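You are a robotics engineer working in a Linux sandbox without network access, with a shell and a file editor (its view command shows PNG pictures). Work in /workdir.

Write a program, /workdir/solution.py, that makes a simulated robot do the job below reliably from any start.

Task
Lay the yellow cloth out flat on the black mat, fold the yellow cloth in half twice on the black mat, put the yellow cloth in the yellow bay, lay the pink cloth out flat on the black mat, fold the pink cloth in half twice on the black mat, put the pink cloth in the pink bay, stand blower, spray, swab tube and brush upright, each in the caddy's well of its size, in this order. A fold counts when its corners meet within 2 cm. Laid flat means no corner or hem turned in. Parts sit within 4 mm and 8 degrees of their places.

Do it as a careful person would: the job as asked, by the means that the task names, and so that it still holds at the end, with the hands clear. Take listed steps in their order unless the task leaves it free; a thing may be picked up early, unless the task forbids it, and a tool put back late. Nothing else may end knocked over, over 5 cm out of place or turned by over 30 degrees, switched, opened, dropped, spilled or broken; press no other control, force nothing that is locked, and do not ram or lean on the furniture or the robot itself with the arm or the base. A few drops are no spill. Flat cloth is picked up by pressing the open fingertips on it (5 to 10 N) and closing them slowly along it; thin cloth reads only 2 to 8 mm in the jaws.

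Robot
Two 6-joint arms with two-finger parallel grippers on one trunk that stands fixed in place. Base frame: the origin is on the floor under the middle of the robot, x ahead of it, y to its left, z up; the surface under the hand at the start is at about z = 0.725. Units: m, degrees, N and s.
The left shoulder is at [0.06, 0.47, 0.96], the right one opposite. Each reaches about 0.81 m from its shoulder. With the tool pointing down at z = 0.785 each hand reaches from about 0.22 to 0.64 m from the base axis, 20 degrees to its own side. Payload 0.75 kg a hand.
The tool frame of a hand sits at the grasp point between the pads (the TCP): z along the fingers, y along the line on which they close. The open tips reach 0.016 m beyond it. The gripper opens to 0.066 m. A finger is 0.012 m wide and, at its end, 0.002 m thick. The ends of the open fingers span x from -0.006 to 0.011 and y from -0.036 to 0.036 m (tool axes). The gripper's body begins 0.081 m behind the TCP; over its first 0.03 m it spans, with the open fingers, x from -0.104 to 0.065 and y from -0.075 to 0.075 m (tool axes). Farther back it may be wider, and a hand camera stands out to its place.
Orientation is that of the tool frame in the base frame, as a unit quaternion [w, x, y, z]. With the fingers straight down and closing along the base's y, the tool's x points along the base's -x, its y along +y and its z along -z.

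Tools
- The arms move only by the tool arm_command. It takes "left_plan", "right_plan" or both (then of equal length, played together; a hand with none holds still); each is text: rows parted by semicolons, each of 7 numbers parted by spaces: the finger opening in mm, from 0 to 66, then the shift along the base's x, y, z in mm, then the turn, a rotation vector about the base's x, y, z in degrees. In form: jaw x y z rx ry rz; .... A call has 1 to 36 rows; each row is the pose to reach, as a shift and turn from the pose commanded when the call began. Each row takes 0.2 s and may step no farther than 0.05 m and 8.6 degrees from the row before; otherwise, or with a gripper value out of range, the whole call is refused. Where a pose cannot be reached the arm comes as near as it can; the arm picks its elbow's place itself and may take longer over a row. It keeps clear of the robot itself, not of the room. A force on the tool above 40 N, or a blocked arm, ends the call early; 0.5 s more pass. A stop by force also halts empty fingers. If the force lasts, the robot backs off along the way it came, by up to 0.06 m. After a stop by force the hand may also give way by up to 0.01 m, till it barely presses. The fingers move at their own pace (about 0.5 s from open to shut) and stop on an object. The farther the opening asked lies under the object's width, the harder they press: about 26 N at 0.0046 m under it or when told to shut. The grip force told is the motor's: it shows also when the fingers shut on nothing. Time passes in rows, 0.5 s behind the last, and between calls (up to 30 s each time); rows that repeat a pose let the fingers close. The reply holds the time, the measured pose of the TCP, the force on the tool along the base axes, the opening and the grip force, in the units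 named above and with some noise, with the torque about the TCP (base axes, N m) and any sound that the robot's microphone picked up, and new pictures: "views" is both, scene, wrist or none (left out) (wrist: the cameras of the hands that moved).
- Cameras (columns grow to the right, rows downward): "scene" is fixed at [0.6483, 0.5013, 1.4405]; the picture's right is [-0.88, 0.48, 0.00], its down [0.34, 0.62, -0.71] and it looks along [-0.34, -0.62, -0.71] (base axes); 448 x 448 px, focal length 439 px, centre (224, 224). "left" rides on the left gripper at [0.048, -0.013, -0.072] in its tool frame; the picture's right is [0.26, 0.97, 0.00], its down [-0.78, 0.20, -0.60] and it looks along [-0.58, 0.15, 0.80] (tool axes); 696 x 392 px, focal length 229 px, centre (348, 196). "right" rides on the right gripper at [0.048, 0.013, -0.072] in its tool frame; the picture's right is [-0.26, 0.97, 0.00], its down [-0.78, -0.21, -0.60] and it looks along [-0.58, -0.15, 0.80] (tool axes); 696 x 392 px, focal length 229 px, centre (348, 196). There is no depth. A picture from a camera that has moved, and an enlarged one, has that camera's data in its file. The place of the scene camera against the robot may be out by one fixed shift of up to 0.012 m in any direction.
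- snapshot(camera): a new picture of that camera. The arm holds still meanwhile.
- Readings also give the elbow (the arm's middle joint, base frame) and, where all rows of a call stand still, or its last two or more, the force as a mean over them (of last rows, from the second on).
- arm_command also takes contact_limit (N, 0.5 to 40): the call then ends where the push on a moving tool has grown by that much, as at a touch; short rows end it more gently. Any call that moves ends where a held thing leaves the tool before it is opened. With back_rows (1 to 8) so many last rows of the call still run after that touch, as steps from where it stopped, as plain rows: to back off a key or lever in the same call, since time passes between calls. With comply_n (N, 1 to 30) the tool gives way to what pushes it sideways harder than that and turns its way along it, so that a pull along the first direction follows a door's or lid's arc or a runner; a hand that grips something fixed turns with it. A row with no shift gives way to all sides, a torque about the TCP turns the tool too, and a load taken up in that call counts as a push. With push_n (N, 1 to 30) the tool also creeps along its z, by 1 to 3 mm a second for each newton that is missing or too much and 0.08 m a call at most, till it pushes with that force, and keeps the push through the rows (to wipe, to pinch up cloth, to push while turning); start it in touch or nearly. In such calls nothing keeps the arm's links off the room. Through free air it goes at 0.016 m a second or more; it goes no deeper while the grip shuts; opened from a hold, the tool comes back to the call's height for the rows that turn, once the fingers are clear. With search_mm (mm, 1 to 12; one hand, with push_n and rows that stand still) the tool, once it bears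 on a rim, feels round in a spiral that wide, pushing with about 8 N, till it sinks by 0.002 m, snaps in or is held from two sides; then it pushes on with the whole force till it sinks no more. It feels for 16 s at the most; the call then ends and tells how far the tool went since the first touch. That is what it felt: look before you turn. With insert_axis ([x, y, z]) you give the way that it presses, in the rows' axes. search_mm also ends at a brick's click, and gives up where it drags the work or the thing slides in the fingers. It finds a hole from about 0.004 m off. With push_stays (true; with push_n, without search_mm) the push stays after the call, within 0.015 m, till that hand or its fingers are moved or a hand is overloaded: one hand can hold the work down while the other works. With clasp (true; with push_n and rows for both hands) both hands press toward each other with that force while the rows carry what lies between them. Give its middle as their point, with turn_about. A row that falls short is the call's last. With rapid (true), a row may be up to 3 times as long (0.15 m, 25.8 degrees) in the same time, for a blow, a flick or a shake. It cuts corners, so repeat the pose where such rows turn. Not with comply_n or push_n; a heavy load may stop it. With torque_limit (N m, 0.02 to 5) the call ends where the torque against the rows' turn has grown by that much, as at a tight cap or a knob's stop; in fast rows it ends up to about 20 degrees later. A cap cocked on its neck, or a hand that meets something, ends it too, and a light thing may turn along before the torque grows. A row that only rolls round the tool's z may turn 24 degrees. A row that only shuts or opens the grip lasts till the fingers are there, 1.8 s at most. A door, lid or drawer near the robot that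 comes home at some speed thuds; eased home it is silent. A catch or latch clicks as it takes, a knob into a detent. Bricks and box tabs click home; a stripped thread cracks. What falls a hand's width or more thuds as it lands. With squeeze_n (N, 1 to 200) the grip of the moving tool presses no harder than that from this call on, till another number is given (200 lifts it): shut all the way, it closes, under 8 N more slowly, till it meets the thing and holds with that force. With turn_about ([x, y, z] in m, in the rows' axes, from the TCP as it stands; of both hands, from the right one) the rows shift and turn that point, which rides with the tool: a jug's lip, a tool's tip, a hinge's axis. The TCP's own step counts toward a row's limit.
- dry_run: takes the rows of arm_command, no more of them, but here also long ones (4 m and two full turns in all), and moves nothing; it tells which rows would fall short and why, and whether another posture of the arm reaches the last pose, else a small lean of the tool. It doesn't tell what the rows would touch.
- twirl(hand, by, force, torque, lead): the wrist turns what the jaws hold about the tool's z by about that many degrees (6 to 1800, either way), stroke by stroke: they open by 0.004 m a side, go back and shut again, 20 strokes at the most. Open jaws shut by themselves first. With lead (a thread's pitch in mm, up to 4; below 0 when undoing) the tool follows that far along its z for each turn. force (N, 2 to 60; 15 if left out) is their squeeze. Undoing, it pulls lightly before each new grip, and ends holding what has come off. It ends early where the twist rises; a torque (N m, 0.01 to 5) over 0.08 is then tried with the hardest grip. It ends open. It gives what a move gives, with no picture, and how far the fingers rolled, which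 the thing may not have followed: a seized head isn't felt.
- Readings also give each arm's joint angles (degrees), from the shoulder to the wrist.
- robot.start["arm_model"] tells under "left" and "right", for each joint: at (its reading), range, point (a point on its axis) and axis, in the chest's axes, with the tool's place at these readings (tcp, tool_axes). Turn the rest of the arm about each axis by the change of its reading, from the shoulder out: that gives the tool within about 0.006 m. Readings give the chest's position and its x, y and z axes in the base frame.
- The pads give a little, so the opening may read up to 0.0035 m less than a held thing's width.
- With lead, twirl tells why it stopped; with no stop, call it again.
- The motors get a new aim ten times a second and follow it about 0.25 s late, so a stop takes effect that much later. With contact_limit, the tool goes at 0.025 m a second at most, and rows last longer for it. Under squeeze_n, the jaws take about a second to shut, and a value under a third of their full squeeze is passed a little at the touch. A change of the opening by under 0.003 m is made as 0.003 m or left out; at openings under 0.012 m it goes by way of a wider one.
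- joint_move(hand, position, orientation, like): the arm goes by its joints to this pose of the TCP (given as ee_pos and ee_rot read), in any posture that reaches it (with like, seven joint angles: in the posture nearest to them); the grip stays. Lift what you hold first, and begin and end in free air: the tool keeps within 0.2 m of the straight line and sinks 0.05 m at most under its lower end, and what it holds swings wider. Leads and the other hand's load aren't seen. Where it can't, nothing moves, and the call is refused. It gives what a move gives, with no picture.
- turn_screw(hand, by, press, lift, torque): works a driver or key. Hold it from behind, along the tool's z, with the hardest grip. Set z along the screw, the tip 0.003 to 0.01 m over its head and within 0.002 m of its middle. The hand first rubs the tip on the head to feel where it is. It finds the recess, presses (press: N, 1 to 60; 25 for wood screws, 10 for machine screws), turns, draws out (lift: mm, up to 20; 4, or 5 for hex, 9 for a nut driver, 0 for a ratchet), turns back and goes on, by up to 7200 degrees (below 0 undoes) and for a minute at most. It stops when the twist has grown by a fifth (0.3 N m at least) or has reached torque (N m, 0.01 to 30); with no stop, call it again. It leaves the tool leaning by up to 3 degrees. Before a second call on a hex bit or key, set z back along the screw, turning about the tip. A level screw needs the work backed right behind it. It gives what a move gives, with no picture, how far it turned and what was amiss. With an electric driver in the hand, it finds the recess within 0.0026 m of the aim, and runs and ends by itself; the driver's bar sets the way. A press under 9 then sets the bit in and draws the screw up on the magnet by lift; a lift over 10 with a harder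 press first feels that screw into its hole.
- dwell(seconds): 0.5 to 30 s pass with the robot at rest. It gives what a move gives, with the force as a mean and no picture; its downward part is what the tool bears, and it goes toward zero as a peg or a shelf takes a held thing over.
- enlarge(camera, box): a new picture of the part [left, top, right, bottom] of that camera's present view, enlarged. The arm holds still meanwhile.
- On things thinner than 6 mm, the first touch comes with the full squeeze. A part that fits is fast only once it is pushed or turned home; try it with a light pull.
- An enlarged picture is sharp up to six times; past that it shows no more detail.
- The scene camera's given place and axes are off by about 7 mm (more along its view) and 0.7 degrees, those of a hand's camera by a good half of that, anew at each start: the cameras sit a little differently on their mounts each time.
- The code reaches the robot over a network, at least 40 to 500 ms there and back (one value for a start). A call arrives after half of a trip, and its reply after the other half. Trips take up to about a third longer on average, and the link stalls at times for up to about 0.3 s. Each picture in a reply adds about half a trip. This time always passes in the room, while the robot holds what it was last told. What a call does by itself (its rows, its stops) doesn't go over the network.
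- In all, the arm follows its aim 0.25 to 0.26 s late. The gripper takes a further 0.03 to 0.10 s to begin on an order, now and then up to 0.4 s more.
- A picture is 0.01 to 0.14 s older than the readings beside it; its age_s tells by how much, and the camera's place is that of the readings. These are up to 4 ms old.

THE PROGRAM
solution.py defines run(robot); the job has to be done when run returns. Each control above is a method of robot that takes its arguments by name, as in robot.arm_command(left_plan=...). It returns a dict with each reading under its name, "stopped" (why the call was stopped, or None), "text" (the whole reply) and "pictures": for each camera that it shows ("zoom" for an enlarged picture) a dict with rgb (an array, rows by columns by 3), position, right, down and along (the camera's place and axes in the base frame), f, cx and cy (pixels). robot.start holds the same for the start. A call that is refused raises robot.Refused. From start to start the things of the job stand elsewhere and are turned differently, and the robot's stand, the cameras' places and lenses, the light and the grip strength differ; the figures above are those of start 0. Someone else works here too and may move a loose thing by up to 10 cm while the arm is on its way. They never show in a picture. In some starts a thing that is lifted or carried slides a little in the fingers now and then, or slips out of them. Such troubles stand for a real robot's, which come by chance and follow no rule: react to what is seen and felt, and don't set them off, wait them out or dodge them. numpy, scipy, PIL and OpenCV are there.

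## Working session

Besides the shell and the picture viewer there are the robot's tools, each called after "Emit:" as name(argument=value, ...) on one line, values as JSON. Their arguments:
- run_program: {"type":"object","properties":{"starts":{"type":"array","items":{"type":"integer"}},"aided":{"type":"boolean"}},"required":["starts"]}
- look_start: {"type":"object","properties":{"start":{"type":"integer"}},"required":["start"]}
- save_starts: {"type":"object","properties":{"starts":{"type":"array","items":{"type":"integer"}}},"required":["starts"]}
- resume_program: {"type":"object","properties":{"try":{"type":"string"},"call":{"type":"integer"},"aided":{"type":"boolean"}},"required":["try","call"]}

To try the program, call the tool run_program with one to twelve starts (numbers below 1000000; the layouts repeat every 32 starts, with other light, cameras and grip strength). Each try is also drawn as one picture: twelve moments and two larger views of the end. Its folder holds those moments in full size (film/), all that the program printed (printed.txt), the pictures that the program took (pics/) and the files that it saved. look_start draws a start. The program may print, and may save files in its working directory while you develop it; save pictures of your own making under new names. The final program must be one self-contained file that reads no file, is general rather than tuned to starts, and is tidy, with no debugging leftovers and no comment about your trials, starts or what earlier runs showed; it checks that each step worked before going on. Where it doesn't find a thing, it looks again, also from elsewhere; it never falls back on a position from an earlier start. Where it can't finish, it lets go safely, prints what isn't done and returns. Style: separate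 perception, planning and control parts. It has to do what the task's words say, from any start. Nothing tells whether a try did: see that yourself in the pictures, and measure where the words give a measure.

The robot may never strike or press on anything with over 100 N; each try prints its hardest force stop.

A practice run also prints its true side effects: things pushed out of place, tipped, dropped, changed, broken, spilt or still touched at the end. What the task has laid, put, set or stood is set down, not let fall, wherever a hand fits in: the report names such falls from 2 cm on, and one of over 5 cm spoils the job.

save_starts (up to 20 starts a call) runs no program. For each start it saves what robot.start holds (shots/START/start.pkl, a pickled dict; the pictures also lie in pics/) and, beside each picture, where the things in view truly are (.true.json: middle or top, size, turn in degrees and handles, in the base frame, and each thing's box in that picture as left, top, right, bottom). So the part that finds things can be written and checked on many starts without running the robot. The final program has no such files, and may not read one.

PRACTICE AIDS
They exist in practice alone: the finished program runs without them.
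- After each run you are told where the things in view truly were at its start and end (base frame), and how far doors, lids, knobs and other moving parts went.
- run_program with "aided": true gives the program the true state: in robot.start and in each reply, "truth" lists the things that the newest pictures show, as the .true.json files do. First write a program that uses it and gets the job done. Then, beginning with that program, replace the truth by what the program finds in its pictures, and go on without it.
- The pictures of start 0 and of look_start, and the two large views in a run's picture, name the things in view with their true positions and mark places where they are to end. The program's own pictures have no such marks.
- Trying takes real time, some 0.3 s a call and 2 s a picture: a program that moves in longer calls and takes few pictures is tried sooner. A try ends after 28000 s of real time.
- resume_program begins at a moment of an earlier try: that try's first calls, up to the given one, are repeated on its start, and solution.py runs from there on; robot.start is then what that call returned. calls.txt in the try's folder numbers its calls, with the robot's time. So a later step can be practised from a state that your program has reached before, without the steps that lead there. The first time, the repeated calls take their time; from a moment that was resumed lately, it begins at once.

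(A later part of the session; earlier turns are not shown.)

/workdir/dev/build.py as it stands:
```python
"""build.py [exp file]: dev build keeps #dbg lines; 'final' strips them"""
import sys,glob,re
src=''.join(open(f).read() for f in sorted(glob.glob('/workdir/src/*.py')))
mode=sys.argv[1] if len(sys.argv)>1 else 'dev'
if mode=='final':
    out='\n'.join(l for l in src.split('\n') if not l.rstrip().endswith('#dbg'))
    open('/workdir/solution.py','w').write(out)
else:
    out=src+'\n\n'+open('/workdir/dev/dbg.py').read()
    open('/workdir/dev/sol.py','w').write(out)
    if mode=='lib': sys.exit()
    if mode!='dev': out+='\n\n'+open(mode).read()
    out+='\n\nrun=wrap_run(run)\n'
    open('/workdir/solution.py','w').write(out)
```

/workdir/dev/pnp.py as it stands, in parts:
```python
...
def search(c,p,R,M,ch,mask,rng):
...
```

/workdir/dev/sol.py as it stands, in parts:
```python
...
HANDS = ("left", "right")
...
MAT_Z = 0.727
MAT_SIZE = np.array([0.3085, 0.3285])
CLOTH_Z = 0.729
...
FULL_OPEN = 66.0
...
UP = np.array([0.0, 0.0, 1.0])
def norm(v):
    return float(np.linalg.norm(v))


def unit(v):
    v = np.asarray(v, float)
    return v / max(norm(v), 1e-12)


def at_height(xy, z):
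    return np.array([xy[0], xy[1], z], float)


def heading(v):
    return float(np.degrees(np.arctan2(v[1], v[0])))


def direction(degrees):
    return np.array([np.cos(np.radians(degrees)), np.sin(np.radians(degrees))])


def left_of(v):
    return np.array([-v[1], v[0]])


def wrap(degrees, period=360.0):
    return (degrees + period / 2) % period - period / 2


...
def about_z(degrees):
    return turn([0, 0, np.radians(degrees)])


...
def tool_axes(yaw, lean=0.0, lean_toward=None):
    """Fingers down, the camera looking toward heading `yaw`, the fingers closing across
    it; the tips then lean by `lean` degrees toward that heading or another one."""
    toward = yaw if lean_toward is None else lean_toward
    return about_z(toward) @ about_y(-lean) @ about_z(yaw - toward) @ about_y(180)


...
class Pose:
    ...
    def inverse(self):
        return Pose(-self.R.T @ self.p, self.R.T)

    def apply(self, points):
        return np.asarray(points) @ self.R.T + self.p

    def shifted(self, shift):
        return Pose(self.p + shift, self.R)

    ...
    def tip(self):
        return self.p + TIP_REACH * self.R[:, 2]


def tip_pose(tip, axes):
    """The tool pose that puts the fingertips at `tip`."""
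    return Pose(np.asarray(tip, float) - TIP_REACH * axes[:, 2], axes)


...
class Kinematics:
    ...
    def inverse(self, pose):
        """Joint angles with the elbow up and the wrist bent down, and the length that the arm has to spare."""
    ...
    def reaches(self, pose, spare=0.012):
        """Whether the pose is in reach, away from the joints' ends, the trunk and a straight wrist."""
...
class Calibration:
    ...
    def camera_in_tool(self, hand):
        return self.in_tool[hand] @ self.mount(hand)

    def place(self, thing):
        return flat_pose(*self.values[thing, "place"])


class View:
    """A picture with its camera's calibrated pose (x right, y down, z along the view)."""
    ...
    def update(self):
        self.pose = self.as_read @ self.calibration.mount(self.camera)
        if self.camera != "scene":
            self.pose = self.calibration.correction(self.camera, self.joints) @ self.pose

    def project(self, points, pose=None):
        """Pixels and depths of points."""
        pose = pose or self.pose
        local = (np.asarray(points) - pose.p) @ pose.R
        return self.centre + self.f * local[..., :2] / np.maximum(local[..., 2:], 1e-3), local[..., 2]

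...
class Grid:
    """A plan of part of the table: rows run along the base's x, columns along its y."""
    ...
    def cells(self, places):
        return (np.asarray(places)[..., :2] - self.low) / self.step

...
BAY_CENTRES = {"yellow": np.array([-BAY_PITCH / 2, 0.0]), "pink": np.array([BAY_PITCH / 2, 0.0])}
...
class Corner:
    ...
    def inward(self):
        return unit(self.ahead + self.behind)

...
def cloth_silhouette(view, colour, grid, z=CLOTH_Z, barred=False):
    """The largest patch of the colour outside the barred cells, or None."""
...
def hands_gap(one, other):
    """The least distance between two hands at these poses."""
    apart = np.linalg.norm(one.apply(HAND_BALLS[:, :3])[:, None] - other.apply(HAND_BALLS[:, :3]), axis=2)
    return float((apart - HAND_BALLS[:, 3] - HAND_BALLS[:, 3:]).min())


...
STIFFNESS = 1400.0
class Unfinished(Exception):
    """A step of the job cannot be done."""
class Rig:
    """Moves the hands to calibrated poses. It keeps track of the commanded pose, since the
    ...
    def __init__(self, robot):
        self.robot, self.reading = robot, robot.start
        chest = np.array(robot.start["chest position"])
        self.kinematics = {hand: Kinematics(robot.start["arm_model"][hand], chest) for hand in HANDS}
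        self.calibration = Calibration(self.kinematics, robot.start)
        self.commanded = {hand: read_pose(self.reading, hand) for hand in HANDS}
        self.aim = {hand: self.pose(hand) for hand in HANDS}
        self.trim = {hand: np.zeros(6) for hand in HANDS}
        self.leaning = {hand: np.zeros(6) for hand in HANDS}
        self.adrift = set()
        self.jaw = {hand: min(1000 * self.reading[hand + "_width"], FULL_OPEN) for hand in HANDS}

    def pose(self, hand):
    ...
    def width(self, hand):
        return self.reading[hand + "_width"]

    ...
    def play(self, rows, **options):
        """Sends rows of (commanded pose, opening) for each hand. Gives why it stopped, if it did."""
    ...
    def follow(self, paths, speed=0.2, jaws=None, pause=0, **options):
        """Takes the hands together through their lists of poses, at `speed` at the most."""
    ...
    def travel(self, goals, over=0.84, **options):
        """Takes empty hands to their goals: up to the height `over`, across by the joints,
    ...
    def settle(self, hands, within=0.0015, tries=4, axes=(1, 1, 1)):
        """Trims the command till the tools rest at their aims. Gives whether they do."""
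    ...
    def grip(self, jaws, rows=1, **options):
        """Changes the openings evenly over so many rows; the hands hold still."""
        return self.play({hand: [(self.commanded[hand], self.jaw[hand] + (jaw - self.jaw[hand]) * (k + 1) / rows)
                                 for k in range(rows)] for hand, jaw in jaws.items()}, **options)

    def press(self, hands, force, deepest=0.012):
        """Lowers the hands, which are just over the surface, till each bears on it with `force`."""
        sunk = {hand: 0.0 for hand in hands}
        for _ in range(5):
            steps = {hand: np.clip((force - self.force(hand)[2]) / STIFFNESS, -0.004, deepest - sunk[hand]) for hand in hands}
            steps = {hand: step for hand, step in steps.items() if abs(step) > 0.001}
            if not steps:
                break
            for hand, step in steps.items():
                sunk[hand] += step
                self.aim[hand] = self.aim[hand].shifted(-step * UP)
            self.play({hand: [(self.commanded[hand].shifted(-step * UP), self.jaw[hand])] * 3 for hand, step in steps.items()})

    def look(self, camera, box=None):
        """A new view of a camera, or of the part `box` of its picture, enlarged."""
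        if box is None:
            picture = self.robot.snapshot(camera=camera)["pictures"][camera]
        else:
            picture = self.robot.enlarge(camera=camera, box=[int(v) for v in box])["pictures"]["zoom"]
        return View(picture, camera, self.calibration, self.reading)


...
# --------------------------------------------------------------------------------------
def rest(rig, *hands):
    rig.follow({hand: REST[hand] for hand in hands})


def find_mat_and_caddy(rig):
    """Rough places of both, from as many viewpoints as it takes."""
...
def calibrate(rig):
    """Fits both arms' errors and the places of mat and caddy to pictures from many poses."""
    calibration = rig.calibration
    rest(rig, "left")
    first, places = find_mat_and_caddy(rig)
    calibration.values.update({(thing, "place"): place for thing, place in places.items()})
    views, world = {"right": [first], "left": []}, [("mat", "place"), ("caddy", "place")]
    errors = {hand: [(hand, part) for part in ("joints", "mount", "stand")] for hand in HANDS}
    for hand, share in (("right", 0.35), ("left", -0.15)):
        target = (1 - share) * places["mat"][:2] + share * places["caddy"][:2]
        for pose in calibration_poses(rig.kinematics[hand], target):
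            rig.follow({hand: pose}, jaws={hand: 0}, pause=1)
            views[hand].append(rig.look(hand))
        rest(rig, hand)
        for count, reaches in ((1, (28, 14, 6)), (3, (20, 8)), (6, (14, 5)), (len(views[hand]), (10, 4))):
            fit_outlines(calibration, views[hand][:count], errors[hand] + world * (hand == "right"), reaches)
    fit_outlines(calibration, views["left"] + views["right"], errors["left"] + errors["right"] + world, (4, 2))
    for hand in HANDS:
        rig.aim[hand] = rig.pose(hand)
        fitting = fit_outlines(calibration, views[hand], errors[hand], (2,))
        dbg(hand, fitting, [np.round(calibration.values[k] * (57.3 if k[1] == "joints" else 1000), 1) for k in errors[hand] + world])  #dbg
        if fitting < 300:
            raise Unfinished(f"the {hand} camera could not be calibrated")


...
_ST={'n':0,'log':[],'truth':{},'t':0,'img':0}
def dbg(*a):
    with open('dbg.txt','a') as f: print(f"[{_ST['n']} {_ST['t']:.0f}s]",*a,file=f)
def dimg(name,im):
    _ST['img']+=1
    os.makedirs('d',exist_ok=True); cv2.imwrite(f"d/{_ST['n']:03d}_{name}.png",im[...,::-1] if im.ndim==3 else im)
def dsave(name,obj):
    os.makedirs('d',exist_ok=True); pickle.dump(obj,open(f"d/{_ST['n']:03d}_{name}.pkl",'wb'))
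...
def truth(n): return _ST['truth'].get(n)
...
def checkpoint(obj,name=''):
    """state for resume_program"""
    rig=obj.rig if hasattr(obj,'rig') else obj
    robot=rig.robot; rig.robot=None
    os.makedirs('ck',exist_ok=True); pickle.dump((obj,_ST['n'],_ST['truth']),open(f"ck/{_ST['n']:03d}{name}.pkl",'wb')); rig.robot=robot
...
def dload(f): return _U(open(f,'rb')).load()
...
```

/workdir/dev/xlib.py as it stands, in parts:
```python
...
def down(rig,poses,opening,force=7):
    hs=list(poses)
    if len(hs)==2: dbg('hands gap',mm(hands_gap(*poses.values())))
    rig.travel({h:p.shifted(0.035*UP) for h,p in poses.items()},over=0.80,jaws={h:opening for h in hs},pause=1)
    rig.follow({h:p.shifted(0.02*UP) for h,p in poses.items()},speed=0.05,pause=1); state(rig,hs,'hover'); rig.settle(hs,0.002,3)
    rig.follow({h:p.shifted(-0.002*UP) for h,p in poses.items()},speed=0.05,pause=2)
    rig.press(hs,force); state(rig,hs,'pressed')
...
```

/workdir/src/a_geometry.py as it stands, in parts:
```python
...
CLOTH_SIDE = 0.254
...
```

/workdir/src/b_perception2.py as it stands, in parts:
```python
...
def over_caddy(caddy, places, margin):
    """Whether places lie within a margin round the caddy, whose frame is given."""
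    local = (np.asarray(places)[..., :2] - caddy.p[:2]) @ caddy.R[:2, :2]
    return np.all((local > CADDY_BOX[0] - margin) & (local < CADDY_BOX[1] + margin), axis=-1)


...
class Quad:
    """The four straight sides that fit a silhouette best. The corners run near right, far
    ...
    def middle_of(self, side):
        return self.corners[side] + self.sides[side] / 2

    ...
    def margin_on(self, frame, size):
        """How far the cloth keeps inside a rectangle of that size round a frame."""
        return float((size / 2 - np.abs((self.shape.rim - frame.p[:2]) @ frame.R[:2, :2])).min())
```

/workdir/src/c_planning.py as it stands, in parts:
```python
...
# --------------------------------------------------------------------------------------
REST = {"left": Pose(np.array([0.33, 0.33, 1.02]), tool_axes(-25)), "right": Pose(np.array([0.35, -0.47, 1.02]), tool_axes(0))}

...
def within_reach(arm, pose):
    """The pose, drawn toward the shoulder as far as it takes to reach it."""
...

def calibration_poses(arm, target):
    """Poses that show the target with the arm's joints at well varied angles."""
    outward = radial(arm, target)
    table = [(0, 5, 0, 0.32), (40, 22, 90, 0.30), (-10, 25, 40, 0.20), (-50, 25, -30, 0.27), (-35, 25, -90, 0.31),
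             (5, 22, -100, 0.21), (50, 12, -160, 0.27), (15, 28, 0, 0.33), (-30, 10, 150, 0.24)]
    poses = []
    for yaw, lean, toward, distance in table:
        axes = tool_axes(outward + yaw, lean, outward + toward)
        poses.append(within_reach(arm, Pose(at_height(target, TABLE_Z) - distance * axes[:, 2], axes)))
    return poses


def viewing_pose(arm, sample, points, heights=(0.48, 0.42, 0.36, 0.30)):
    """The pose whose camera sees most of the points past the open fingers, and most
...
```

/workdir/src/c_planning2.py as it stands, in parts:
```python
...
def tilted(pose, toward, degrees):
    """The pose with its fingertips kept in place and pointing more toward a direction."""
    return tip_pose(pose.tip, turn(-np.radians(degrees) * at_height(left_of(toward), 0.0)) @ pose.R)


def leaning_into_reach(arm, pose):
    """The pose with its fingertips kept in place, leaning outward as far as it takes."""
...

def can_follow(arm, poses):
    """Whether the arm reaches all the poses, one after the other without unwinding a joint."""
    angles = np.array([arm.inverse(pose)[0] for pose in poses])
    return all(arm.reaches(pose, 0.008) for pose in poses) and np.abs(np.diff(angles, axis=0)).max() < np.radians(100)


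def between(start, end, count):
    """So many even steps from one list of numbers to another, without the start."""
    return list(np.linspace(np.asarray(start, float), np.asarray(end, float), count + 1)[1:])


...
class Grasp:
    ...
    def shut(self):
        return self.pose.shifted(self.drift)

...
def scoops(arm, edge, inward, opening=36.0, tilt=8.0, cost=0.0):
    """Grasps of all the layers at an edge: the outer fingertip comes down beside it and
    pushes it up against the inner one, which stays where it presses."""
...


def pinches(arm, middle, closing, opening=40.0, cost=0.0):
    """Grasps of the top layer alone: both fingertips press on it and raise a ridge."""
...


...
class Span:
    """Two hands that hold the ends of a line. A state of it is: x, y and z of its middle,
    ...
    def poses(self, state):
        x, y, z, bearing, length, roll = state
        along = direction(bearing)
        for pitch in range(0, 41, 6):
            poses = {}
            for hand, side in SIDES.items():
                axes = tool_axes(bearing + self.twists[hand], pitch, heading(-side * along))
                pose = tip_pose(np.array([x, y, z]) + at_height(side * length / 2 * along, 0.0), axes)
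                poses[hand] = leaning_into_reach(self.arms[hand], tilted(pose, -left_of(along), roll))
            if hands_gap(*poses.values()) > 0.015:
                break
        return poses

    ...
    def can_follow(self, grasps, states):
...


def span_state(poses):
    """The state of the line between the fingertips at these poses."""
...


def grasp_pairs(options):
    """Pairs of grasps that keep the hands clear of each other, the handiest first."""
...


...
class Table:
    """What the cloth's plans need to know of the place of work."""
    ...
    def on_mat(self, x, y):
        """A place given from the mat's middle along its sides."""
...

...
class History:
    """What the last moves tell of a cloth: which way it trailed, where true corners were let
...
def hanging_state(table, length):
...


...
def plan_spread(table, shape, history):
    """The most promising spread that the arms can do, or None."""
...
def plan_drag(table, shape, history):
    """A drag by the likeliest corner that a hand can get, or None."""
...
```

```bash
cd /workdir; python3 - <<'EOF'
p='/workdir/src/d_control.py'; s=open(p).read()
a=s.index('    def press(self'); b=s.index('    def look(self')
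s=s[:a]+'''    def press(self, forces, deepest=0.014):
        """Lowers the hands, which are just over the surface, till each bears on it with its force."""
        sunk = {hand: 0.0 for hand in forces}
        for _ in range(5):
            steps = {hand: np.clip((force - self.force(hand)[2]) / STIFFNESS, -0.004, deepest - sunk[hand])
                     for hand, force in forces.items()}
            steps = {hand: step for hand, step in steps.items() if abs(step) > 0.001}
            if not steps:
                break
            for hand, step in steps.items():
                sunk[hand] += step
                self.aim[hand] = self.aim[hand].shifted(-step * UP)
            self.play({hand: [(self.commanded[hand].shifted(-step * UP), self.jaw[hand])] * 3 for hand, step in steps.items()})

    def shift(self, shifts, **options):
        return self.follow({hand: self.aim[hand].shifted(shift) for hand, shift in shifts.items()}, **options)

    def rest(self, *hands):
        self.travel({hand: REST[hand] for hand in hands}, over=0.87)

    def approach(self, grasps):
        """Brings the open fingertips just over their places. Gives whether they got there."""
        staging = {hand: grasp.pose.shifted(0.06 * UP) for hand, grasp in grasps.items()}
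        if len(grasps) == 2:
            apart = room_to_turn(staging)
            staging = {hand: within_reach(self.kinematics[hand], pose.shifted(apart[hand])) for hand, pose in staging.items()}
        idle = {hand: REST[hand] for hand in HANDS if hand not in grasps}
        if self.travel({**staging, **idle}, over=0.81, jaws={hand: grasp.opening for hand, grasp in grasps.items()}):
            return False
        if self.follow({hand: [grasp.pose.shifted(height * UP) for height in (0.04, 0.022)] for hand, grasp in grasps.items()},
                       speed=0.1, pause=1):
            return False
        self.settle(grasps, 0.002, 3)
        return True

    def take(self, grasps):
        """Presses the open fingertips on cloth and shuts them slowly. Gives the hands that hold it."""
        if not self.approach(grasps) or self.follow({h: g.pose.shifted(0.002 * UP) for h, g in grasps.items()}, speed=0.05, pause=2):
            return []
        self.press({hand: grasp.force for hand, grasp in grasps.items()})
        state(self, grasps, "pressed")  #dbg
        steps = {hand: [0.8, 0.6, 0.4, 0.0, 0.0] for hand in grasps}
        rows = {hand: [(self.commanded[hand].shifted((1 - share) * grasp.drift), share * grasp.opening) for share in steps[hand]]
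                for hand, grasp in grasps.items()}
        if self.play(rows):
            self.grip({hand: 0.0 for hand in grasps})
        else:
            self.aim.update({hand: self.aim[hand].shifted(grasp.drift) for hand, grasp in grasps.items()})
        dbg("closing error", {h: (mm(self.pose(h).tip - g.shut.tip), mm(g.drift)) for h, g in grasps.items()})  #dbg
        state(self, grasps, "shut")  #dbg
        return self.holding(grasps)

    def holding(self, hands):
        return [hand for hand in hands if self.width(hand) > 0.0003]

    def pursue(self, paths, **options):
        """Follows paths with cloth in the hands, also when it stirs in the fingers."""
        for _ in range(3):
            stop = self.follow(paths, **options)
            if not stop or "left" not in stop.replace("left hand", ""):
                break
            hand, path = next(iter(paths.items()))
            passed = np.argmin([norm(pose.p - self.aim[hand].p) for pose in path])
            paths = {hand: path[min(passed + 1, len(path) - 1):] for hand, path in paths.items()}
        return stop

    def let_go(self, hands, opening=36.0):
        """Opens the hands and takes them up and apart."""
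        self.grip({hand: max(opening, self.jaw[hand]) for hand in hands})
        self.withdraw(hands)

    def withdraw(self, hands):
        poses = {hand: self.aim[hand].shifted(0.06 * UP) for hand in hands}
        apart = room_to_turn(poses) if len(poses) == 2 else {hand: np.zeros(3) for hand in hands}
        self.follow({hand: [within_reach(self.kinematics[hand], pose.shifted(share * apart[hand])) for share in (0, 1)]
                     for hand, pose in poses.items()}, speed=0.15)

'''+s[b:]
s=s.replace('''        self.adrift = set()
''','''        self.adrift = set()
        self.samples = {hand: View(robot.start["pictures"][hand], hand, self.calibration, robot.start) for hand in HANDS}
''')
s+='''
    def survey(self, hand, centre, cover, margin, heights=(0.48, 0.42, 0.36, 0.30)):
        """Looks down on a square of the table, with the other hand out of the way. Gives the
        enlarged view and a plan of the square and a margin round it."""
        steps = np.linspace(-cover, cover, 7)
        points = np.array([at_height(centre + np.array(offset), MAT_Z) for offset in itertools.product(steps, steps)])
        pose = viewing_pose(self.kinematics[hand], self.samples[hand], points, heights)
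        self.travel({**REST, hand: pose}, over=0.87, jaws={hand: FULL_OPEN}, pause=2)
        grid = Grid(centre - cover - margin, centre + cover + margin, 0.001)
        return self.look_at(hand, grid.points(MAT_Z)[::10, ::10].reshape(-1, 3)), grid

    def look_at(self, hand, points):
        """An enlarged view of the part of a hand's picture that shows these points."""
        sample = self.samples[hand]
        pixels = sample.project(points, self.pose(hand) @ self.calibration.camera_in_tool(hand))[0]
        size = np.array(sample.rgb.shape[1::-1])
        low = np.clip(pixels.min(axis=0), 0, size - 40)
        return self.look(hand, [*low, *np.clip(pixels.max(axis=0), low + 40, size)])
'''
open(p,'w').write(s)
p='/workdir/src/c_planning.py'; s=open(p).read()
s=s.replace('''REST = {"left": Pose(np.array([0.33, 0.33, 1.02]), tool_axes(-25)), "right": Pose(np.array([0.35, -0.47, 1.02]), tool_axes(0))}''',
'''REST = {"left": Pose(np.array([0.37, 0.49, 1.04]), tool_axes(0)), "right": Pose(np.array([0.37, -0.53, 1.04]), tool_axes(0))}''')
s=s.replace('''def calibration_poses(''','''def room_to_turn(poses):
    """Shifts that take two hands so far apart that each can turn freely."""
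    across = at_height(poses["left"].p - poses["right"].p, 0.0)
    shift = max(0.0, 0.34 - norm(across)) / 2 * unit(across)
    return {"left": shift, "right": -shift}


def calibration_poses(''')
open(p,'w').write(s)
p='/workdir/src/e_job.py'; s=open(p).read()
s=s.replace('''def rest(rig, *hands):
    rig.follow({hand: REST[hand] for hand in hands})


''','').replace('rest(rig, "left")','rig.follow({"left": REST["left"]})').replace('rest(rig, hand)','rig.follow({hand: REST[hand]})')
open(p,'w').write(s)
EOF
cat > src/e_job2.py <<'EOF'


# --------------------------------------------------------------------------------------
# The job: one cloth
# --------------------------------------------------------------------------------------
class ClothJob:
    """Lays one cloth flat, folds it twice and puts it in its bay, looking after each move."""

    def __init__(self, rig, colour):
        self.rig, self.colour = rig, colour
        self.table = Table(rig.kinematics, rig.calibration.place("mat"), rig.calibration.place("caddy"), np.zeros((0, 2)))
        self.bay = self.table.caddy.apply(at_height(BAY_CENTRES[colour], 0.0))[:2]
        self.history, self.expected = History(), None

    def silhouette(self, view, grid, colour):
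        return cloth_silhouette(view, colour, grid, barred=over_caddy(self.table.caddy, grid.points(0.0), 0.003))

    def places_to_look(self):
        """Where the cloth should be, then where the scene camera shows it, then all over the table."""
        if self.expected is not None:
            yield self.expected
        self.rig.rest(*HANDS)
        shape = self.silhouette(self.rig.look("scene"), Grid(np.array([0.15, -0.6]), np.array([0.8, 0.55]), 0.002), self.colour)
        if shape:
            yield shape.centre
        yield from (self.table.on_mat(0.0, y) for y in (0.0, 0.25, 0.45))

    def find(self, cover=0.16):
        """The cloth's silhouette, from a viewpoint that shows all of it."""
        for centre in self.places_to_look():
            best = None
            for attempt in range(3):
                hand = "left" if centre[1] > (0.08 if attempt < 2 else -0.05) else "right"
                view, grid = self.rig.survey(hand, centre, cover + 0.02 * attempt, 0.07)
                shape = self.silhouette(view, grid, self.colour)
                if shape is None:
                    break
                shape.view = view  #dbg
                best = min(best or shape, shape, key=lambda found: found.hidden)
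                if shape.hidden < 0.015:
                    break
                dbg("hidden", shape.hidden); draw(shape, view, "hidden")  #dbg
                centre = (shape.rim.min(axis=0) + shape.rim.max(axis=0)) / 2
            if best:
                other = self.silhouette(view, grid, next(colour for colour in BAY_CENTRES if colour != self.colour))
                self.table.other_cloth = other.rim if other else self.table.other_cloth
                self.expected = best.centre
                report(self, best)  #dbg
                return best
        raise Unfinished(f"the {self.colour} cloth was not found")

    def lies_flat(self, quad):
        square = np.all(np.abs(quad.lengths - CLOTH_SIDE) < 0.013) and quad.skew < 0.02
        dbg("quad", mm(quad.lengths), "dent bulge blunt skew margin", mm([quad.dent, quad.bulge, quad.blunt, quad.skew, quad.margin_on(self.table.mat, MAT_SIZE)]))  #dbg
        return square and quad.dent < 0.009 and quad.blunt < 0.012 and quad.margin_on(self.table.mat, MAT_SIZE) > 0

    def lay_flat(self):
        """Spreads the cloth by ever better corners till it lies flat on the mat."""
        best_area, idle = 0.0, 0
        for _ in range(MOVES):
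            shape = self.find()
            if self.lies_flat(Quad(shape)):
                return Quad(shape)
            best_area, idle = (shape.area, 0) if shape.area > best_area + 0.003 else (best_area, idle + 1)
            stuck = idle > 3 and shape.area < 0.8 * CLOTH_SIDE ** 2
            spread = None if stuck else plan_spread(self.table, shape, self.history)
            if spread:
                show(shape, "spread", spread.grasps, spread.handles)  #dbg
                self.spread(spread)
                continue
            drag = plan_drag(self.table, shape, self.history)
            if drag is None:
                raise Unfinished(f"the {self.colour} cloth is out of reach")
            show(shape, "drag", {drag.hand: drag.grasp}, {drag.hand: drag.handle})  #dbg
            self.drag(drag)
            best_area, idle = 0.0, 0
        raise Unfinished(f"the {self.colour} cloth could not be laid flat")

    def take(self, grasps, handles):
        """Takes hold and lifts a little. If a hand is empty, lets go again and notes where."""
        rig = self.rig
        if len(rig.take(grasps)) == len(grasps):
            rig.shift({hand: 0.025 * UP for hand in grasps}, speed=0.08)
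            state(rig, grasps, "lifted")  #dbg
        empty = [hand for hand in grasps if hand not in rig.holding(grasps) or rig.jaw[hand] > 0]
        if empty:
            dbg("MISSED", empty)  #dbg
            self.history.missed += [handles[hand].point for hand in empty]
            rig.let_go(grasps)
        return not empty

    def set_down(self, hands):
        """After a move was cut short: lowers whatever the hands hold on to the table."""
        rig = self.rig
        dbg("SET DOWN")  #dbg
        ends = {hand: rig.pose(hand) for hand in hands}
        aside = at_height(self.table.on_mat(0.0, 0.05) - np.mean([pose.tip[:2] for pose in ends.values()], axis=0), 0.0)
        for height in (max(0.82, *(pose.tip[2] for pose in ends.values())), MAT_Z + 0.035):
            rig.follow({hand: leaning_into_reach(rig.kinematics[hand], tip_pose(at_height(pose.tip + aside, height), pose.R))
                        for hand, pose in ends.items()}, speed=0.12)
        rig.let_go(hands)
        self.history, self.expected = History(), self.table.on_mat(0.0, 0.05)

    def drag(self, plan):
        rig, hand = self.rig, plan.hand
        if not self.take({hand: plan.grasp}, {hand: plan.handle}):
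            return
        if rig.pursue({hand: plan.rise}, pause=2) or rig.pursue({hand: plan.lay}):
            return self.set_down([hand])
        rig.let_go([hand])
        start, end = plan.rise[-1].tip[:2], plan.lay[-1].tip[:2]
        self.history = History(unit(start - end), [end] * int(plan.handle.merit > 0.9))
        self.expected = end + 0.15 * self.history.trail

    def tauten(self, span, now):
        """Draws the hands apart till the cloth between them is taut. Gives its length."""
        rig, now = self.rig, now.copy()
        length = span_state({hand: rig.pose(hand) for hand in HANDS})[4]
        for step in range(10):
            now[4] += 0.022
            stop = rig.follow(span.paths([now]), speed=0.07, pause=1)
            before, length = length, span_state({hand: rig.pose(hand) for hand in HANDS})[4]
            pull = (rig.force("right") - rig.force("left"))[:2] @ direction(now[3])
            dbg("tauten", mm([now[4], length, length - before]), round(pull, 1))  #dbg
            if stop or pull > 16 or step and length - before < 0.01 or length > 0.35:
                break
        return length

    def spread(self, plan):
        rig, span = self.rig, plan.span
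        if not self.take(plan.grasps, plan.handles):
            return
        now = span_state({hand: rig.pose(hand) for hand in HANDS})
        hanging = hanging_state(self.table, now[4])
        if rig.pursue(span.paths(between(now, hanging, 3))):
            return self.set_down(HANDS)
        length = self.tauten(span, hanging) - 0.004
        neat = plan.by_hem and 0.2 < length < 0.24
        start, *lay = (mat_lay if neat else outward_lay)(self.table, length)
        state(rig, HANDS, "taut neat %s" % neat)  #dbg
        if (rig.pursue(span.paths(between([*hanging[:4], length, 0.0], start, 3)), pause=3)
                or rig.pursue(span.paths(lay), speed=0.15, pause=1)):
            return self.set_down(HANDS)
        state(rig, HANDS, "laid")  #dbg
        ends = [rig.pose(hand).tip[:2] for hand in HANDS if plan.handles[hand].merit > 0.9]
        if neat:
            self.sweep_off(span, lay[-1])
        else:
            rig.let_go(HANDS)
        self.history = History(unit(start[:2] - lay[-1][:2]), ends, doubled=length > 0.29)
        self.expected = lay[-1][:2] + 0.115 * self.history.trail

    def sweep_off(self, span, now):
        """Opens the hands a little and goes on, so that the trailing fingers lay down what was held."""
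        onward = np.array([*left_of(direction(now[3])), 0.0, 0.0, 0.0, 0.0])
        self.rig.grip({hand: 18.0 for hand in HANDS})
        self.rig.follow(span.paths([now + 0.03 * onward + [0, 0, 0.002, 0, 0, 0],
                                    now + 0.04 * onward + [0, 0, 0.05, 0, 0.03, -now[5]]]), speed=0.08)
        self.rig.withdraw(HANDS)

    def fold_lengthwise(self, sheet):
        """Lifts the cloth by the middles of its side hems and trails it on to the mat, doubled."""
        rig = self.rig
        plan = plan_first_fold(self.table, sheet, self.bay)
        if plan is None:
            return None
        grasps, span, end = plan
        show(sheet.shape, "fold1", grasps)  #dbg
        if len(rig.take(grasps)) < 2:
            rig.let_go(HANDS)
            return None
        rise, lay = first_fold_states(span_state({hand: rig.pose(hand) for hand in HANDS}), end)
        if rig.pursue(span.paths(rise), speed=0.1, pause=2) or rig.pursue(span.paths(lay), speed=0.1, pause=1):
            self.set_down(HANDS)
            return None
        state(rig, HANDS, "laid")  #dbg
        self.sweep_off(span, lay[-1])
        self.expected = lay[-1][:2] + [0.055, 0.0]
        strip = Quad(self.find(0.14))
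        dbg("strip", mm(strip.lengths), "dent bulge blunt skew margin", mm([strip.dent, strip.bulge, strip.blunt, strip.skew, strip.margin_on(self.table.mat, MAT_SIZE)]))  #dbg
        show(strip.shape, "strip", {}); checkpoint(self, "strip")  #dbg
        return strip

    def fold_across(self, strip):
        """Turns the strip's right half over on to its left half."""
        rig, hand = self.rig, "right"
        arm, along = rig.kinematics[hand], unit(strip.middle_of(2) - strip.middle_of(0))
        grasp = next(iter(scoops(arm, at_height(strip.middle_of(0), MAT_Z), strip.inward(0))), None)
        if grasp is None:
            return None
        if not rig.take({hand: grasp}):
            rig.let_go([hand])
            return None
        arc, sweep = second_fold_paths(arm, grasp, rig.pose(hand).tip[:2], strip.middle_of(2) - 0.018 * along)
        if rig.pursue({hand: arc}, speed=0.1, pause=1):
            self.set_down([hand])
            return None
        rig.settle([hand], 0.003, 2)
        state(rig, [hand], "laid")  #dbg
        rig.grip({hand: 18.0})
        rig.follow({hand: sweep}, speed=0.08)
        self.expected = strip.centre + 0.06 * along
        packet = Quad(self.find(0.1))
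        dbg("packet", mm(packet.lengths), "dent bulge blunt skew margin", mm([packet.dent, packet.bulge, packet.blunt, packet.skew, packet.margin_on(self.table.mat, MAT_SIZE)]))  #dbg
        show(packet.shape, "packet", {}); checkpoint(self, "packet")  #dbg
        return packet

    def stow(self, packet):
        """Draws the folded cloth by its fold, low over the caddy's wall, into its bay."""
        rig, hand = self.rig, "right"
        arm = rig.kinematics[hand]
        grasp = next(iter(scoops(arm, at_height(packet.middle_of(0), MAT_Z), packet.inward(0), 42.0, 12.0)), None)
        if grasp is None or not rig.take({hand: grasp}):
            rig.let_go([hand])
            return False
        way, sweep = stowing_paths(arm, grasp, rig.pose(hand).tip[:2], self.bay, self.table.caddy)
        if rig.pursue({hand: way}, speed=0.08, pause=1):
            self.set_down([hand])
            return False
        rig.settle([hand], 0.003, 2)
        state(rig, [hand], "laid")  #dbg
        rig.grip({hand: 22.0})
        rig.follow({hand: sweep}, speed=0.06)
        view, grid = rig.survey(hand, self.bay, 0.085, 0.02, (0.3,))
        dimg("bay", grid.sample(view, view.rgb, 0.735)[0]); dsave("bay", (view, grid, dict(_ST["truth"]))); spread_of(self.colour); checkpoint(self, "bay")  #dbg
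        return True

    def do(self):
        _ST["cloth"] = self.colour  #dbg
        for _ in range(3):
            sheet = self.lay_flat()
            checkpoint(self, "flat")  #dbg
            strip = self.fold_lengthwise(sheet)
            packet = strip and self.fold_across(strip)
            if packet and self.stow(packet):
                return
        raise Unfinished(f"the {self.colour} cloth could not be folded and put in its bay")
MOVES = 10
EOF
cat >> src/c_planning2.py <<'EOF'


# --------------------------------------------------------------------------------------
# Planning: folding and stowing
# --------------------------------------------------------------------------------------
def first_fold_states(now, end):
    """From the pinch up, out, and in again low to `end`, the fold's place and heading."""
    length, outward = now[4], -left_of(direction(end[2]))
    up = now + [0, 0, 0.145, 0, 0.008, 0]
    start = np.array([*(end[:2] + 0.15 * outward), MAT_Z + 0.135, end[2], length + 0.008, 0.0])
    return between(now, up, 3) + between(up, start, 3), between(start, [*end[:2], MAT_Z + 0.014, end[2], length, 25.0], 6)


def plan_first_fold(table, sheet, bay):
    """Pinches at the middles of the side hems, and a place for the fold in line with the bay."""
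    options = {hand: pinches(table.arms[hand], at_height(sheet.middle_of(side) + 0.021 * sheet.inward(side), MAT_Z),
                             unit(sheet.sides[side])) for hand, side in (("left", 2), ("right", 0))}
    in_line = table.mat.inverse().apply(at_height(bay, 0.0))[0] - 0.055
    for grasps in itertools.islice(grasp_pairs(options), 4):
        now = span_state({hand: grasp.shut for hand, grasp in grasps.items()})
        span = Span(table.arms, {hand: grasp.yaw - now[3] for hand, grasp in grasps.items()})
        for x in np.arange(np.clip(in_line, -0.11, -0.02), -0.12, -0.01):
            end = np.array([*table.on_mat(x, -0.005), heading(table.mat.R[:, 1])])
            if span.can_follow(grasps, sum(first_fold_states(now, end), [])):
                return grasps, span, end
    return None


def held_pose(arm, place, z, yaw, toward, tilt):
    return leaning_into_reach(arm, tilted(tip_pose(at_height(place, z), tool_axes(yaw)), toward, tilt))


def second_fold_paths(arm, grasp, start, end):
    """The arc that turns the held edge over, and the sweep that lays it down."""
    along = unit(end - start)
    arc = [held_pose(arm, start + share * (end - start), MAT_Z + z, grasp.yaw, along, tilt) for share, z, tilt in (
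        (0.08, 0.03, 8), (0.25, 0.07, 4), (0.5, 0.1, 0), (0.75, 0.07, 0), (0.92, 0.035, 0), (1.0, 0.018, 0))]
    return arc, [held_pose(arm, end + run * along, MAT_Z + z, grasp.yaw, along, 0) for run, z in ((0.035, 0.02), (0.043, 0.07))]


def stowing_paths(arm, grasp, start, bay, caddy):
    """The way of the held fold: over to the bay's line, over the wall and down at the bay's far
    side, the hand turning with the way; and the sweep that lays the fold down."""
    back = caddy.R[:2, 1]
    wall, end = bay + 0.09 * back, bay - 0.047 * back
    run, aside = (start - wall) @ back, (start - wall) - (start - wall) @ back * back
    shares = np.linspace(1, 0, 7)[1:]
    places = [wall + share * run * back + aside * np.sin(share * np.pi / 2) ** 3 for share in shares] + [bay + 0.03 * back, end + 0.008 * back, end]
    heights = [*np.interp(shares, (0, 0.3, 1), (0.052, 0.045, 0.012)), 0.05, 0.044, 0.022]
    trailing = [unit(before - place) for before, place in zip([start] + places, places)]
    twist = wrap(grasp.yaw - heading(grasp.drift))
    way = [held_pose(arm, place, MAT_Z + z, heading(unit(trail + back)) + twist, back, 12) for place, z, trail in zip(places, heights, trailing)]
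    return way, [held_pose(arm, end - run * back, MAT_Z + z, heading(back) + twist, back, tilt)
                 for run, z, tilt in ((0.015, 0.026, 8), (0.03, 0.038, 4), (0.03, 0.09, 0))]
EOF
cat >> dev/dbg.py <<'EOF'
def mm(v): return np.round(np.array(v,float)*1000,1).tolist()
def state(rig,hs,name): dbg(name,{h:(np.round(rig.pose(h).tip*1000).astype(int).tolist(),rig.force(h).round(1).tolist(),mm(rig.width(h))) for h in hs})
def true_corners(rig,colour=None):
    t=truth((colour or _ST.get('cloth','yellow'))+' cloth'); m=truth('black mat')
    if not t or not m: return None
    c=np.array(t['own_corners']); x,y,a=rig.calibration.values['mat','place']
    c[:,:2]=(c[:,:2]-m['top'][:2])@about_z(np.degrees(a))[:2,:2].T+[x,y]; return c
def spread_of(colour):
    t=truth(colour+' cloth')
    if t:
        c=np.array(t['own_corners']); c=c[np.argsort(c[:,2])]; dbg('REL',np.round((c-c[0])[1:]*1000).astype(int).tolist(),'max %.0f'%(1000*max(norm(a-b) for a in c for b in c)),t['centre'],t['top_z'])
def report(job,S):
    t=truth(job.colour+' cloth'); _ST['tc']=true_corners(job.rig,job.colour)
    dbg('see',job.colour,'area %.2f'%(S.area/CLOTH_SIDE**2),*(('open',t['lies_open'],'top',t['top_z']) if t else ()))
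    if t and S.area<0.58*CLOTH_SIDE**2:
        c=np.array(t['own_corners']); D=sorted((norm(c[i]-c[j]),i,j) for i in range(4) for j in range(i))
        if D[5][0]<0.06: spread_of(job.colour)
        elif D[1][0]<0.05: dbg('PAIRS',[np.round((c[i]-c[j])*np.sign(c[i][2]-c[j][2])*1000).astype(int).tolist() for _,i,j in D[:2]])
    dsave('see',(S.view,S.grid,dict(_ST['truth'])))
def draw(S,view,name,marks=(),dots=()):
    g=Grid(S.centre-0.2,S.centre+0.2,0.001); im,k=g.sample(view,view.rgb,CLOTH_Z); im[~k]//=3; im=im.copy()
    P=lambda p: tuple(int(round(v)) for v in g.cells(p)[::-1])
    for c in S.corners:
        cv2.putText(im,f'{c.angle:.0f}/{c.crookedness*1000:.1f}',P(c.point-0.016*c.inward+[0.004,-0.025]),0,0.42,(0,200,255),1)
    if _ST.get('tc') is not None:
        for i,c in enumerate(_ST['tc']): cv2.circle(im,P(c),4,(0,255,0),2)
    for a,b in marks: cv2.line(im,P(a),P(b),(255,0,0),3)
    for p in dots: cv2.circle(im,P(p),3,(255,255,255),-1)
    dimg(name,im)
def show(S,name,grasps,handles=None):
    draw(S,S.view,name,[g.fingertips for g in grasps.values()],[h.point for h in (handles or {}).values()])
    if grasps: dbg(name,{h:'yaw %.0f lean %.0f'%(wrap(g.yaw),np.degrees(np.arccos(-g.pose.R[2,2]))) for h,g in grasps.items()})
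def variant():
    m=re.search(r'start(\d+)',os.getcwd()); return int(m.group(1))
def runno(): return int(os.getcwd().split('/')[-1][:3])
EOF
cat > dev/x22.py <<'EOF'
def run(robot):
    rig=Rig(robot); calibrate(rig)
    for colour in ('yellow','pink'):
        try: ClothJob(rig,colour).do()
        except Unfinished as e: dbg('UNFINISHED',e); break
EOF
python3 dev/build.py dev/x22.py
cat > dev/t5.py <<'EOF'
import sys,glob,time; sys.path.insert(0,'/workdir/dev')
from sol import *
import sol
os.chdir('/tmp'); open('dbg.txt','w')
rig=dload('/workdir/runs/035_start200/ck/232.pkl')[0]
for f in sorted(glob.glob('/workdir/runs/014_*/d/*.pkl'))+glob.glob('/workdir/runs/017_*/d/*.pkl'):
    z,g,T=dload(f)[:3]; cal=z.calibration; col='yellow' if int(f.split('start')[1][:3])%2==0 else 'pink'
    table=Table(rig.kinematics,cal.place('mat'),cal.place('caddy'),np.zeros((0,2)))
    S=cloth_silhouette(z,col,g,barred=over_caddy(table.caddy,g.points(0.),0.003)); S.view=z
    t=time.time(); p=plan_spread(table,S,History()); t1=time.time(); d=plan_drag(table,S,History()); q=Quad(S)
    print(f[14:],p and p.by_hem,d and d.hand,'%.1f %.1f'%(t1-t,time.time()-t1),mm(q.lengths),mm([q.dent,q.blunt]), bool(plan_first_fold(table,q,np.array([0.396,-0.37]))) if q.dent<0.02 else '')
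EOF
python3 dev/t5.py
```

```text
014_start200/d/043_init.pkl False left 0.1 0.1 [254.4, 82.4, 124.4, 181.3] [20.6, 27.6] 
014_start200/d/055_comet.pkl False right 0.1 0.1 [127.3, 267.5, 112.5, 216.7] [30.4, 43.4] 
014_start200/d/067_kite.pkl None left 0.0 0.1 [103.6, 343.8, 102.1, 289.1] [29.3, 38.7] 
014_start200/d/083_half.pkl False left 0.1 0.1 [304.2, 365.3, 157.4, 84.7] [62.6, 78.2] 
014_start200/d/097_flat.pkl False left 0.1 0.1 [217.0, 237.0, 224.8, 242.3] [27.7, 25.4] 
014_start201/d/043_init.pkl None left 0.1 0.1 [161.5, 109.1, 151.8, 116.9] [19.0, 27.5] False
014_start201/d/060_comet.pkl None right 0.0 0.1 [116.6, 215.8, 96.5, 219.1] [18.8, 25.7] False
014_start201/d/073_kite.pkl None right 0.0 0.1 [182.6, 337.5, 127.2, 307.7] [53.4, 90.3] 
014_start201/d/090_half.pkl False left 0.1 0.1 [259.6, 218.0, 173.1, 182.2] [12.1, 17.5] False
014_start202/d/043_init.pkl False left 0.1 0.1 [255.5, 79.2, 127.4, 182.6] [21.9, 28.8] 
014_start202/d/056_comet.pkl False right 0.1 0.1 [147.7, 245.5, 88.5, 232.7] [49.1, 80.8] 
014_start202/d/068_kite.pkl False right 0.1 0.1 [82.9, 254.6, 134.9, 128.4] [21.3, 15.7] 
014_start203/d/043_init.pkl None left 0.1 0.1 [160.1, 108.7, 157.4, 121.9] [19.8, 28.1] False
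014_start203/d/057_comet.pkl None right 0.0 0.1 [232.2, 53.3, 176.3, 181.3] [21.2, 26.1] 
014_start203/d/070_kite.pkl None right 0.0 0.1 [109.2, 194.6, 67.9, 164.2] [18.4, 16.3] False
014_start204/d/043_init.pkl False left 0.1 0.1 [254.3, 80.5, 123.9, 182.5] [20.1, 28.6] 
014_start204/d/055_comet.pkl False right 0.2 0.1 [105.1, 161.8, 92.2, 263.3] [15.4, 18.0] True
014_start204/d/068_kite.pkl False right 0.2 0.1 [136.6, 110.3, 170.1, 294.4] [17.1, 29.5] False
014_start205/d/043_init.pkl None left 0.1 0.1 [158.4, 105.2, 159.5, 126.3] [24.7, 34.1] 
014_start205/d/060_comet.pkl False right 0.1 0.1 [205.7, 88.1, 295.3, 172.1] [54.6, 92.9] 
014_start205/d/072_kite.pkl None left 0.0 0.1 [163.7, 314.5, 121.5, 229.9] [38.5, 44.4] 
017_start200/d/192_flat.pkl False left 0.1 0.1 [257.9, 259.7, 254.7, 248.1] [9.9, 10.0] False
017_start200/d/173_flat.pkl False left 0.2 0.1 [236.6, 247.6, 239.9, 260.0] [6.8, 9.7] False
017_start200/d/150_flat.pkl True left 0.1 0.1 [260.6, 255.8, 236.8, 251.5] [10.9, 10.3] False
```

```bash
cd /workdir; cat > dev/t6.py <<'EOF'
import sys,glob,time; sys.path.insert(0,'/workdir/dev')
from sol import *
os.chdir('/tmp'); open('dbg.txt','w')
rig=dload('/workdir/runs/035_start200/ck/232.pkl')[0]
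z,g,T=dload('/workdir/runs/017_start200/d/192_flat.pkl'); cal=z.calibration
table=Table(rig.kinematics,cal.place('mat'),cal.place('caddy'),np.zeros((0,2)))
S=cloth_silhouette(z,'yellow',g); sheet=Quad(S); print(sheet.corners, cal.values['mat','place'])
options = {hand: pinches(table.arms[hand], at_height(sheet.middle_of(side) + 0.021 * sheet.inward(side), MAT_Z), unit(sheet.sides[side])) for hand, side in (("left", 2), ("right", 0))}
for h in HANDS: print(h,[(round(o.yaw),round(o.cost,2)) for o in options[h]])
for grasps in itertools.islice(grasp_pairs(options), 4):
    now = span_state({hand: grasp.shut for hand, grasp in grasps.items()}); print(now,[g.cost for g in grasps.values()])
    span = Span(table.arms, {hand: grasp.yaw - now[3] for hand, grasp in grasps.items()})
    end = np.array([*table.on_mat(-0.11, -0.005), heading(table.mat.R[:, 1])])
    P=span.paths(sum(first_fold_states(now, end), []))
    for h in HANDS: print(h,[int(table.arms[h].reaches(p,0.008)) for p in P[h]])
    print([round(1000*hands_gap(*p)) for p in zip(*P.values())])
EOF
python3 dev/t6.py
```

```text
[[ 0.3027 -0.1784]
 [ 0.5606 -0.1822]
 [ 0.5611  0.0775]
 [ 0.3066  0.0697]] [ 0.4526 -0.0984 -0.0002]
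left [(-88, np.float64(0.07)), (-88, np.float64(0.16)), (-88, np.float64(0.43)), (-268, np.float64(0.87)), (-268, np.float64(0.96)), (-268, np.float64(1.23))]
right [(89, np.float64(0.11)), (89, np.float64(0.2)), (89, np.float64(0.47)), (-91, np.float64(0.76)), (-91, np.float64(0.85)), (-91, np.float64(1.12))]
[ 0.4332 -0.0534  0.727  89.3135  0.2119  0.    ] [np.float64(0.0716343178107629), np.float64(0.19797450436698924)]
left [1, 1, 1, 1, 1, 1, 1, 1, 1, 1, 1, 1]
right [1, 1, 1, 1, 1, 1, 1, 1, 1, 1, 0, 0]
[42, 17, 20, 20, 27, 23, 26, 17, 16, 42, 41, 40]
[ 0.4332 -0.0534  0.727  89.3135  0.2119  0.    ] [np.float64(0.1616343178107629), np.float64(0.10797450436698924)]
left [1, 1, 1, 1, 1, 1, 1, 1, 1, 1, 1, 1]
right [1, 1, 1, 1, 1, 1, 1, 1, 1, 1, 0, 0]
[42, 17, 20, 20, 27, 23, 26, 17, 16, 42, 41, 40]
[ 0.4332 -0.0534  0.727  89.3135  0.2119  0.    ] [np.float64(0.1616343178107629), np.float64(0.19797450436698924)]
left [1, 1, 1, 1, 1, 1, 1, 1, 1, 1, 1, 1]
right [1, 1, 1, 1, 1, 1, 1, 1, 1, 1, 0, 0]
[42, 17, 20, 20, 27, 23, 26, 17, 16, 42, 41, 40]
[ 0.4332 -0.0534  0.727  89.3135  0.2119  0.    ] [np.float64(0.0716343178107629), np.float64(0.46797450436698923)]
left [1, 1, 1, 1, 1, 1, 1, 1, 1, 1, 1, 1]
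right [1, 1, 1, 1, 1, 1, 1, 1, 1, 1, 0, 0]
[42, 17, 20, 20, 27, 23, 26, 17, 16, 42, 41, 40]
```

```bash
cd /workdir; cat >> dev/t6.py <<'EOF'
arm=table.arms['right']; print(np.degrees(arm.limits))
for x in (0.27,0.29,0.32,0.34,0.36):
  for y in (-0.2,-0.25):
    print(x,y,[ (r,np.degrees(arm.inverse(p)[0]).round().astype(int).tolist(),int(arm.reaches(p))) for r in (10,25) for p in [tilted(tip_pose([x,y,0.741],tool_axes(90,12)),np.array([1.,0]),r)]])
EOF
python3 dev/t6.py | tail -16
```

```text
[[-175.  175.]
 [-104.   70.]
 [   2.  178.]
 [-175.  175.]
 [-105.  126.]
 [-175.  175.]]
0.27 -0.2 [(10, [52, 20, 135, -3, 9, -36], 0), (25, [62, 21, 141, -109, 16, 75], 1)]
0.27 -0.25 [(10, [45, 17, 143, 17, 5, -63], 0), (25, [55, 18, 150, -134, 18, 95], 0)]
0.29 -0.2 [(10, [49, 21, 133, 2, 11, -44], 0), (25, [58, 22, 139, -109, 15, 72], 1)]
0.29 -0.25 [(10, [42, 18, 140, 19, 7, -68], 0), (25, [51, 19, 147, -136, 16, 94], 0)]
0.32 -0.2 [(10, [45, 23, 128, 6, 13, -52], 1), (25, [53, 23, 135, -108, 12, 66], 1)]
0.32 -0.25 [(10, [38, 20, 135, 20, 10, -72], 0), (25, [46, 20, 143, -139, 13, 90], 0)]
0.34 -0.2 [(10, [43, 25, 125, 8, 15, -56], 1), (25, [50, 24, 133, -104, 11, 59], 0)]
0.34 -0.25 [(10, [36, 22, 132, 19, 12, -74], 1), (25, [43, 21, 140, -139, 11, 88], 0)]
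0.36 -0.2 [(10, [41, 26, 121, 9, 17, -59], 1), (25, [47, 26, 130, -99, 9, 51], 0)]
0.36 -0.25 [(10, [34, 23, 128, 19, 14, -75], 1), (25, [40, 23, 137, -138, 9, 84], 0)]
```

```bash
cd /workdir; python3 - <<'EOF'
p='/workdir/src/c_planning2.py'; s=open(p).read()
s=s.replace('''def can_follow(arm, poses):''','''def rolled(arm, pose, toward, degrees):
    """The pose tilted by up to so many degrees, as far as the wrist stays well bent."""
    for tilt in np.linspace(0, degrees, 9)[1:] if degrees else ():
        if arm.inverse(tilted(pose, toward, tilt))[0][4] < np.radians(15):
            return tilted(pose, toward, tilt - degrees / 8)
    return tilted(pose, toward, degrees)


def can_follow(arm, poses):''')
s=s.replace('''leaning_into_reach(self.arms[hand], tilted(pose, -left_of(along), roll))''','''leaning_into_reach(self.arms[hand], rolled(self.arms[hand], pose, -left_of(along), roll))''')
s=s.replace('''    return leaning_into_reach(arm, tilted(tip_pose(at_height(place, z), tool_axes(yaw)), toward, tilt))''','''    return leaning_into_reach(arm, rolled(arm, tip_pose(at_height(place, z), tool_axes(yaw)), toward, tilt))''')
open(p,'w').write(s)
EOF
python3 dev/build.py dev/x22.py; python3 dev/t5.py | tail -3
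```

```text
017_start200/d/192_flat.pkl False left 0.1 0.1 [257.9, 259.7, 254.7, 248.1] [9.9, 10.0] True
017_start200/d/173_flat.pkl False left 0.1 0.1 [236.6, 247.6, 239.9, 260.0] [6.8, 9.7] True
017_start200/d/150_flat.pkl True left 0.1 0.1 [260.6, 255.8, 236.8, 251.5] [10.9, 10.3] True
```

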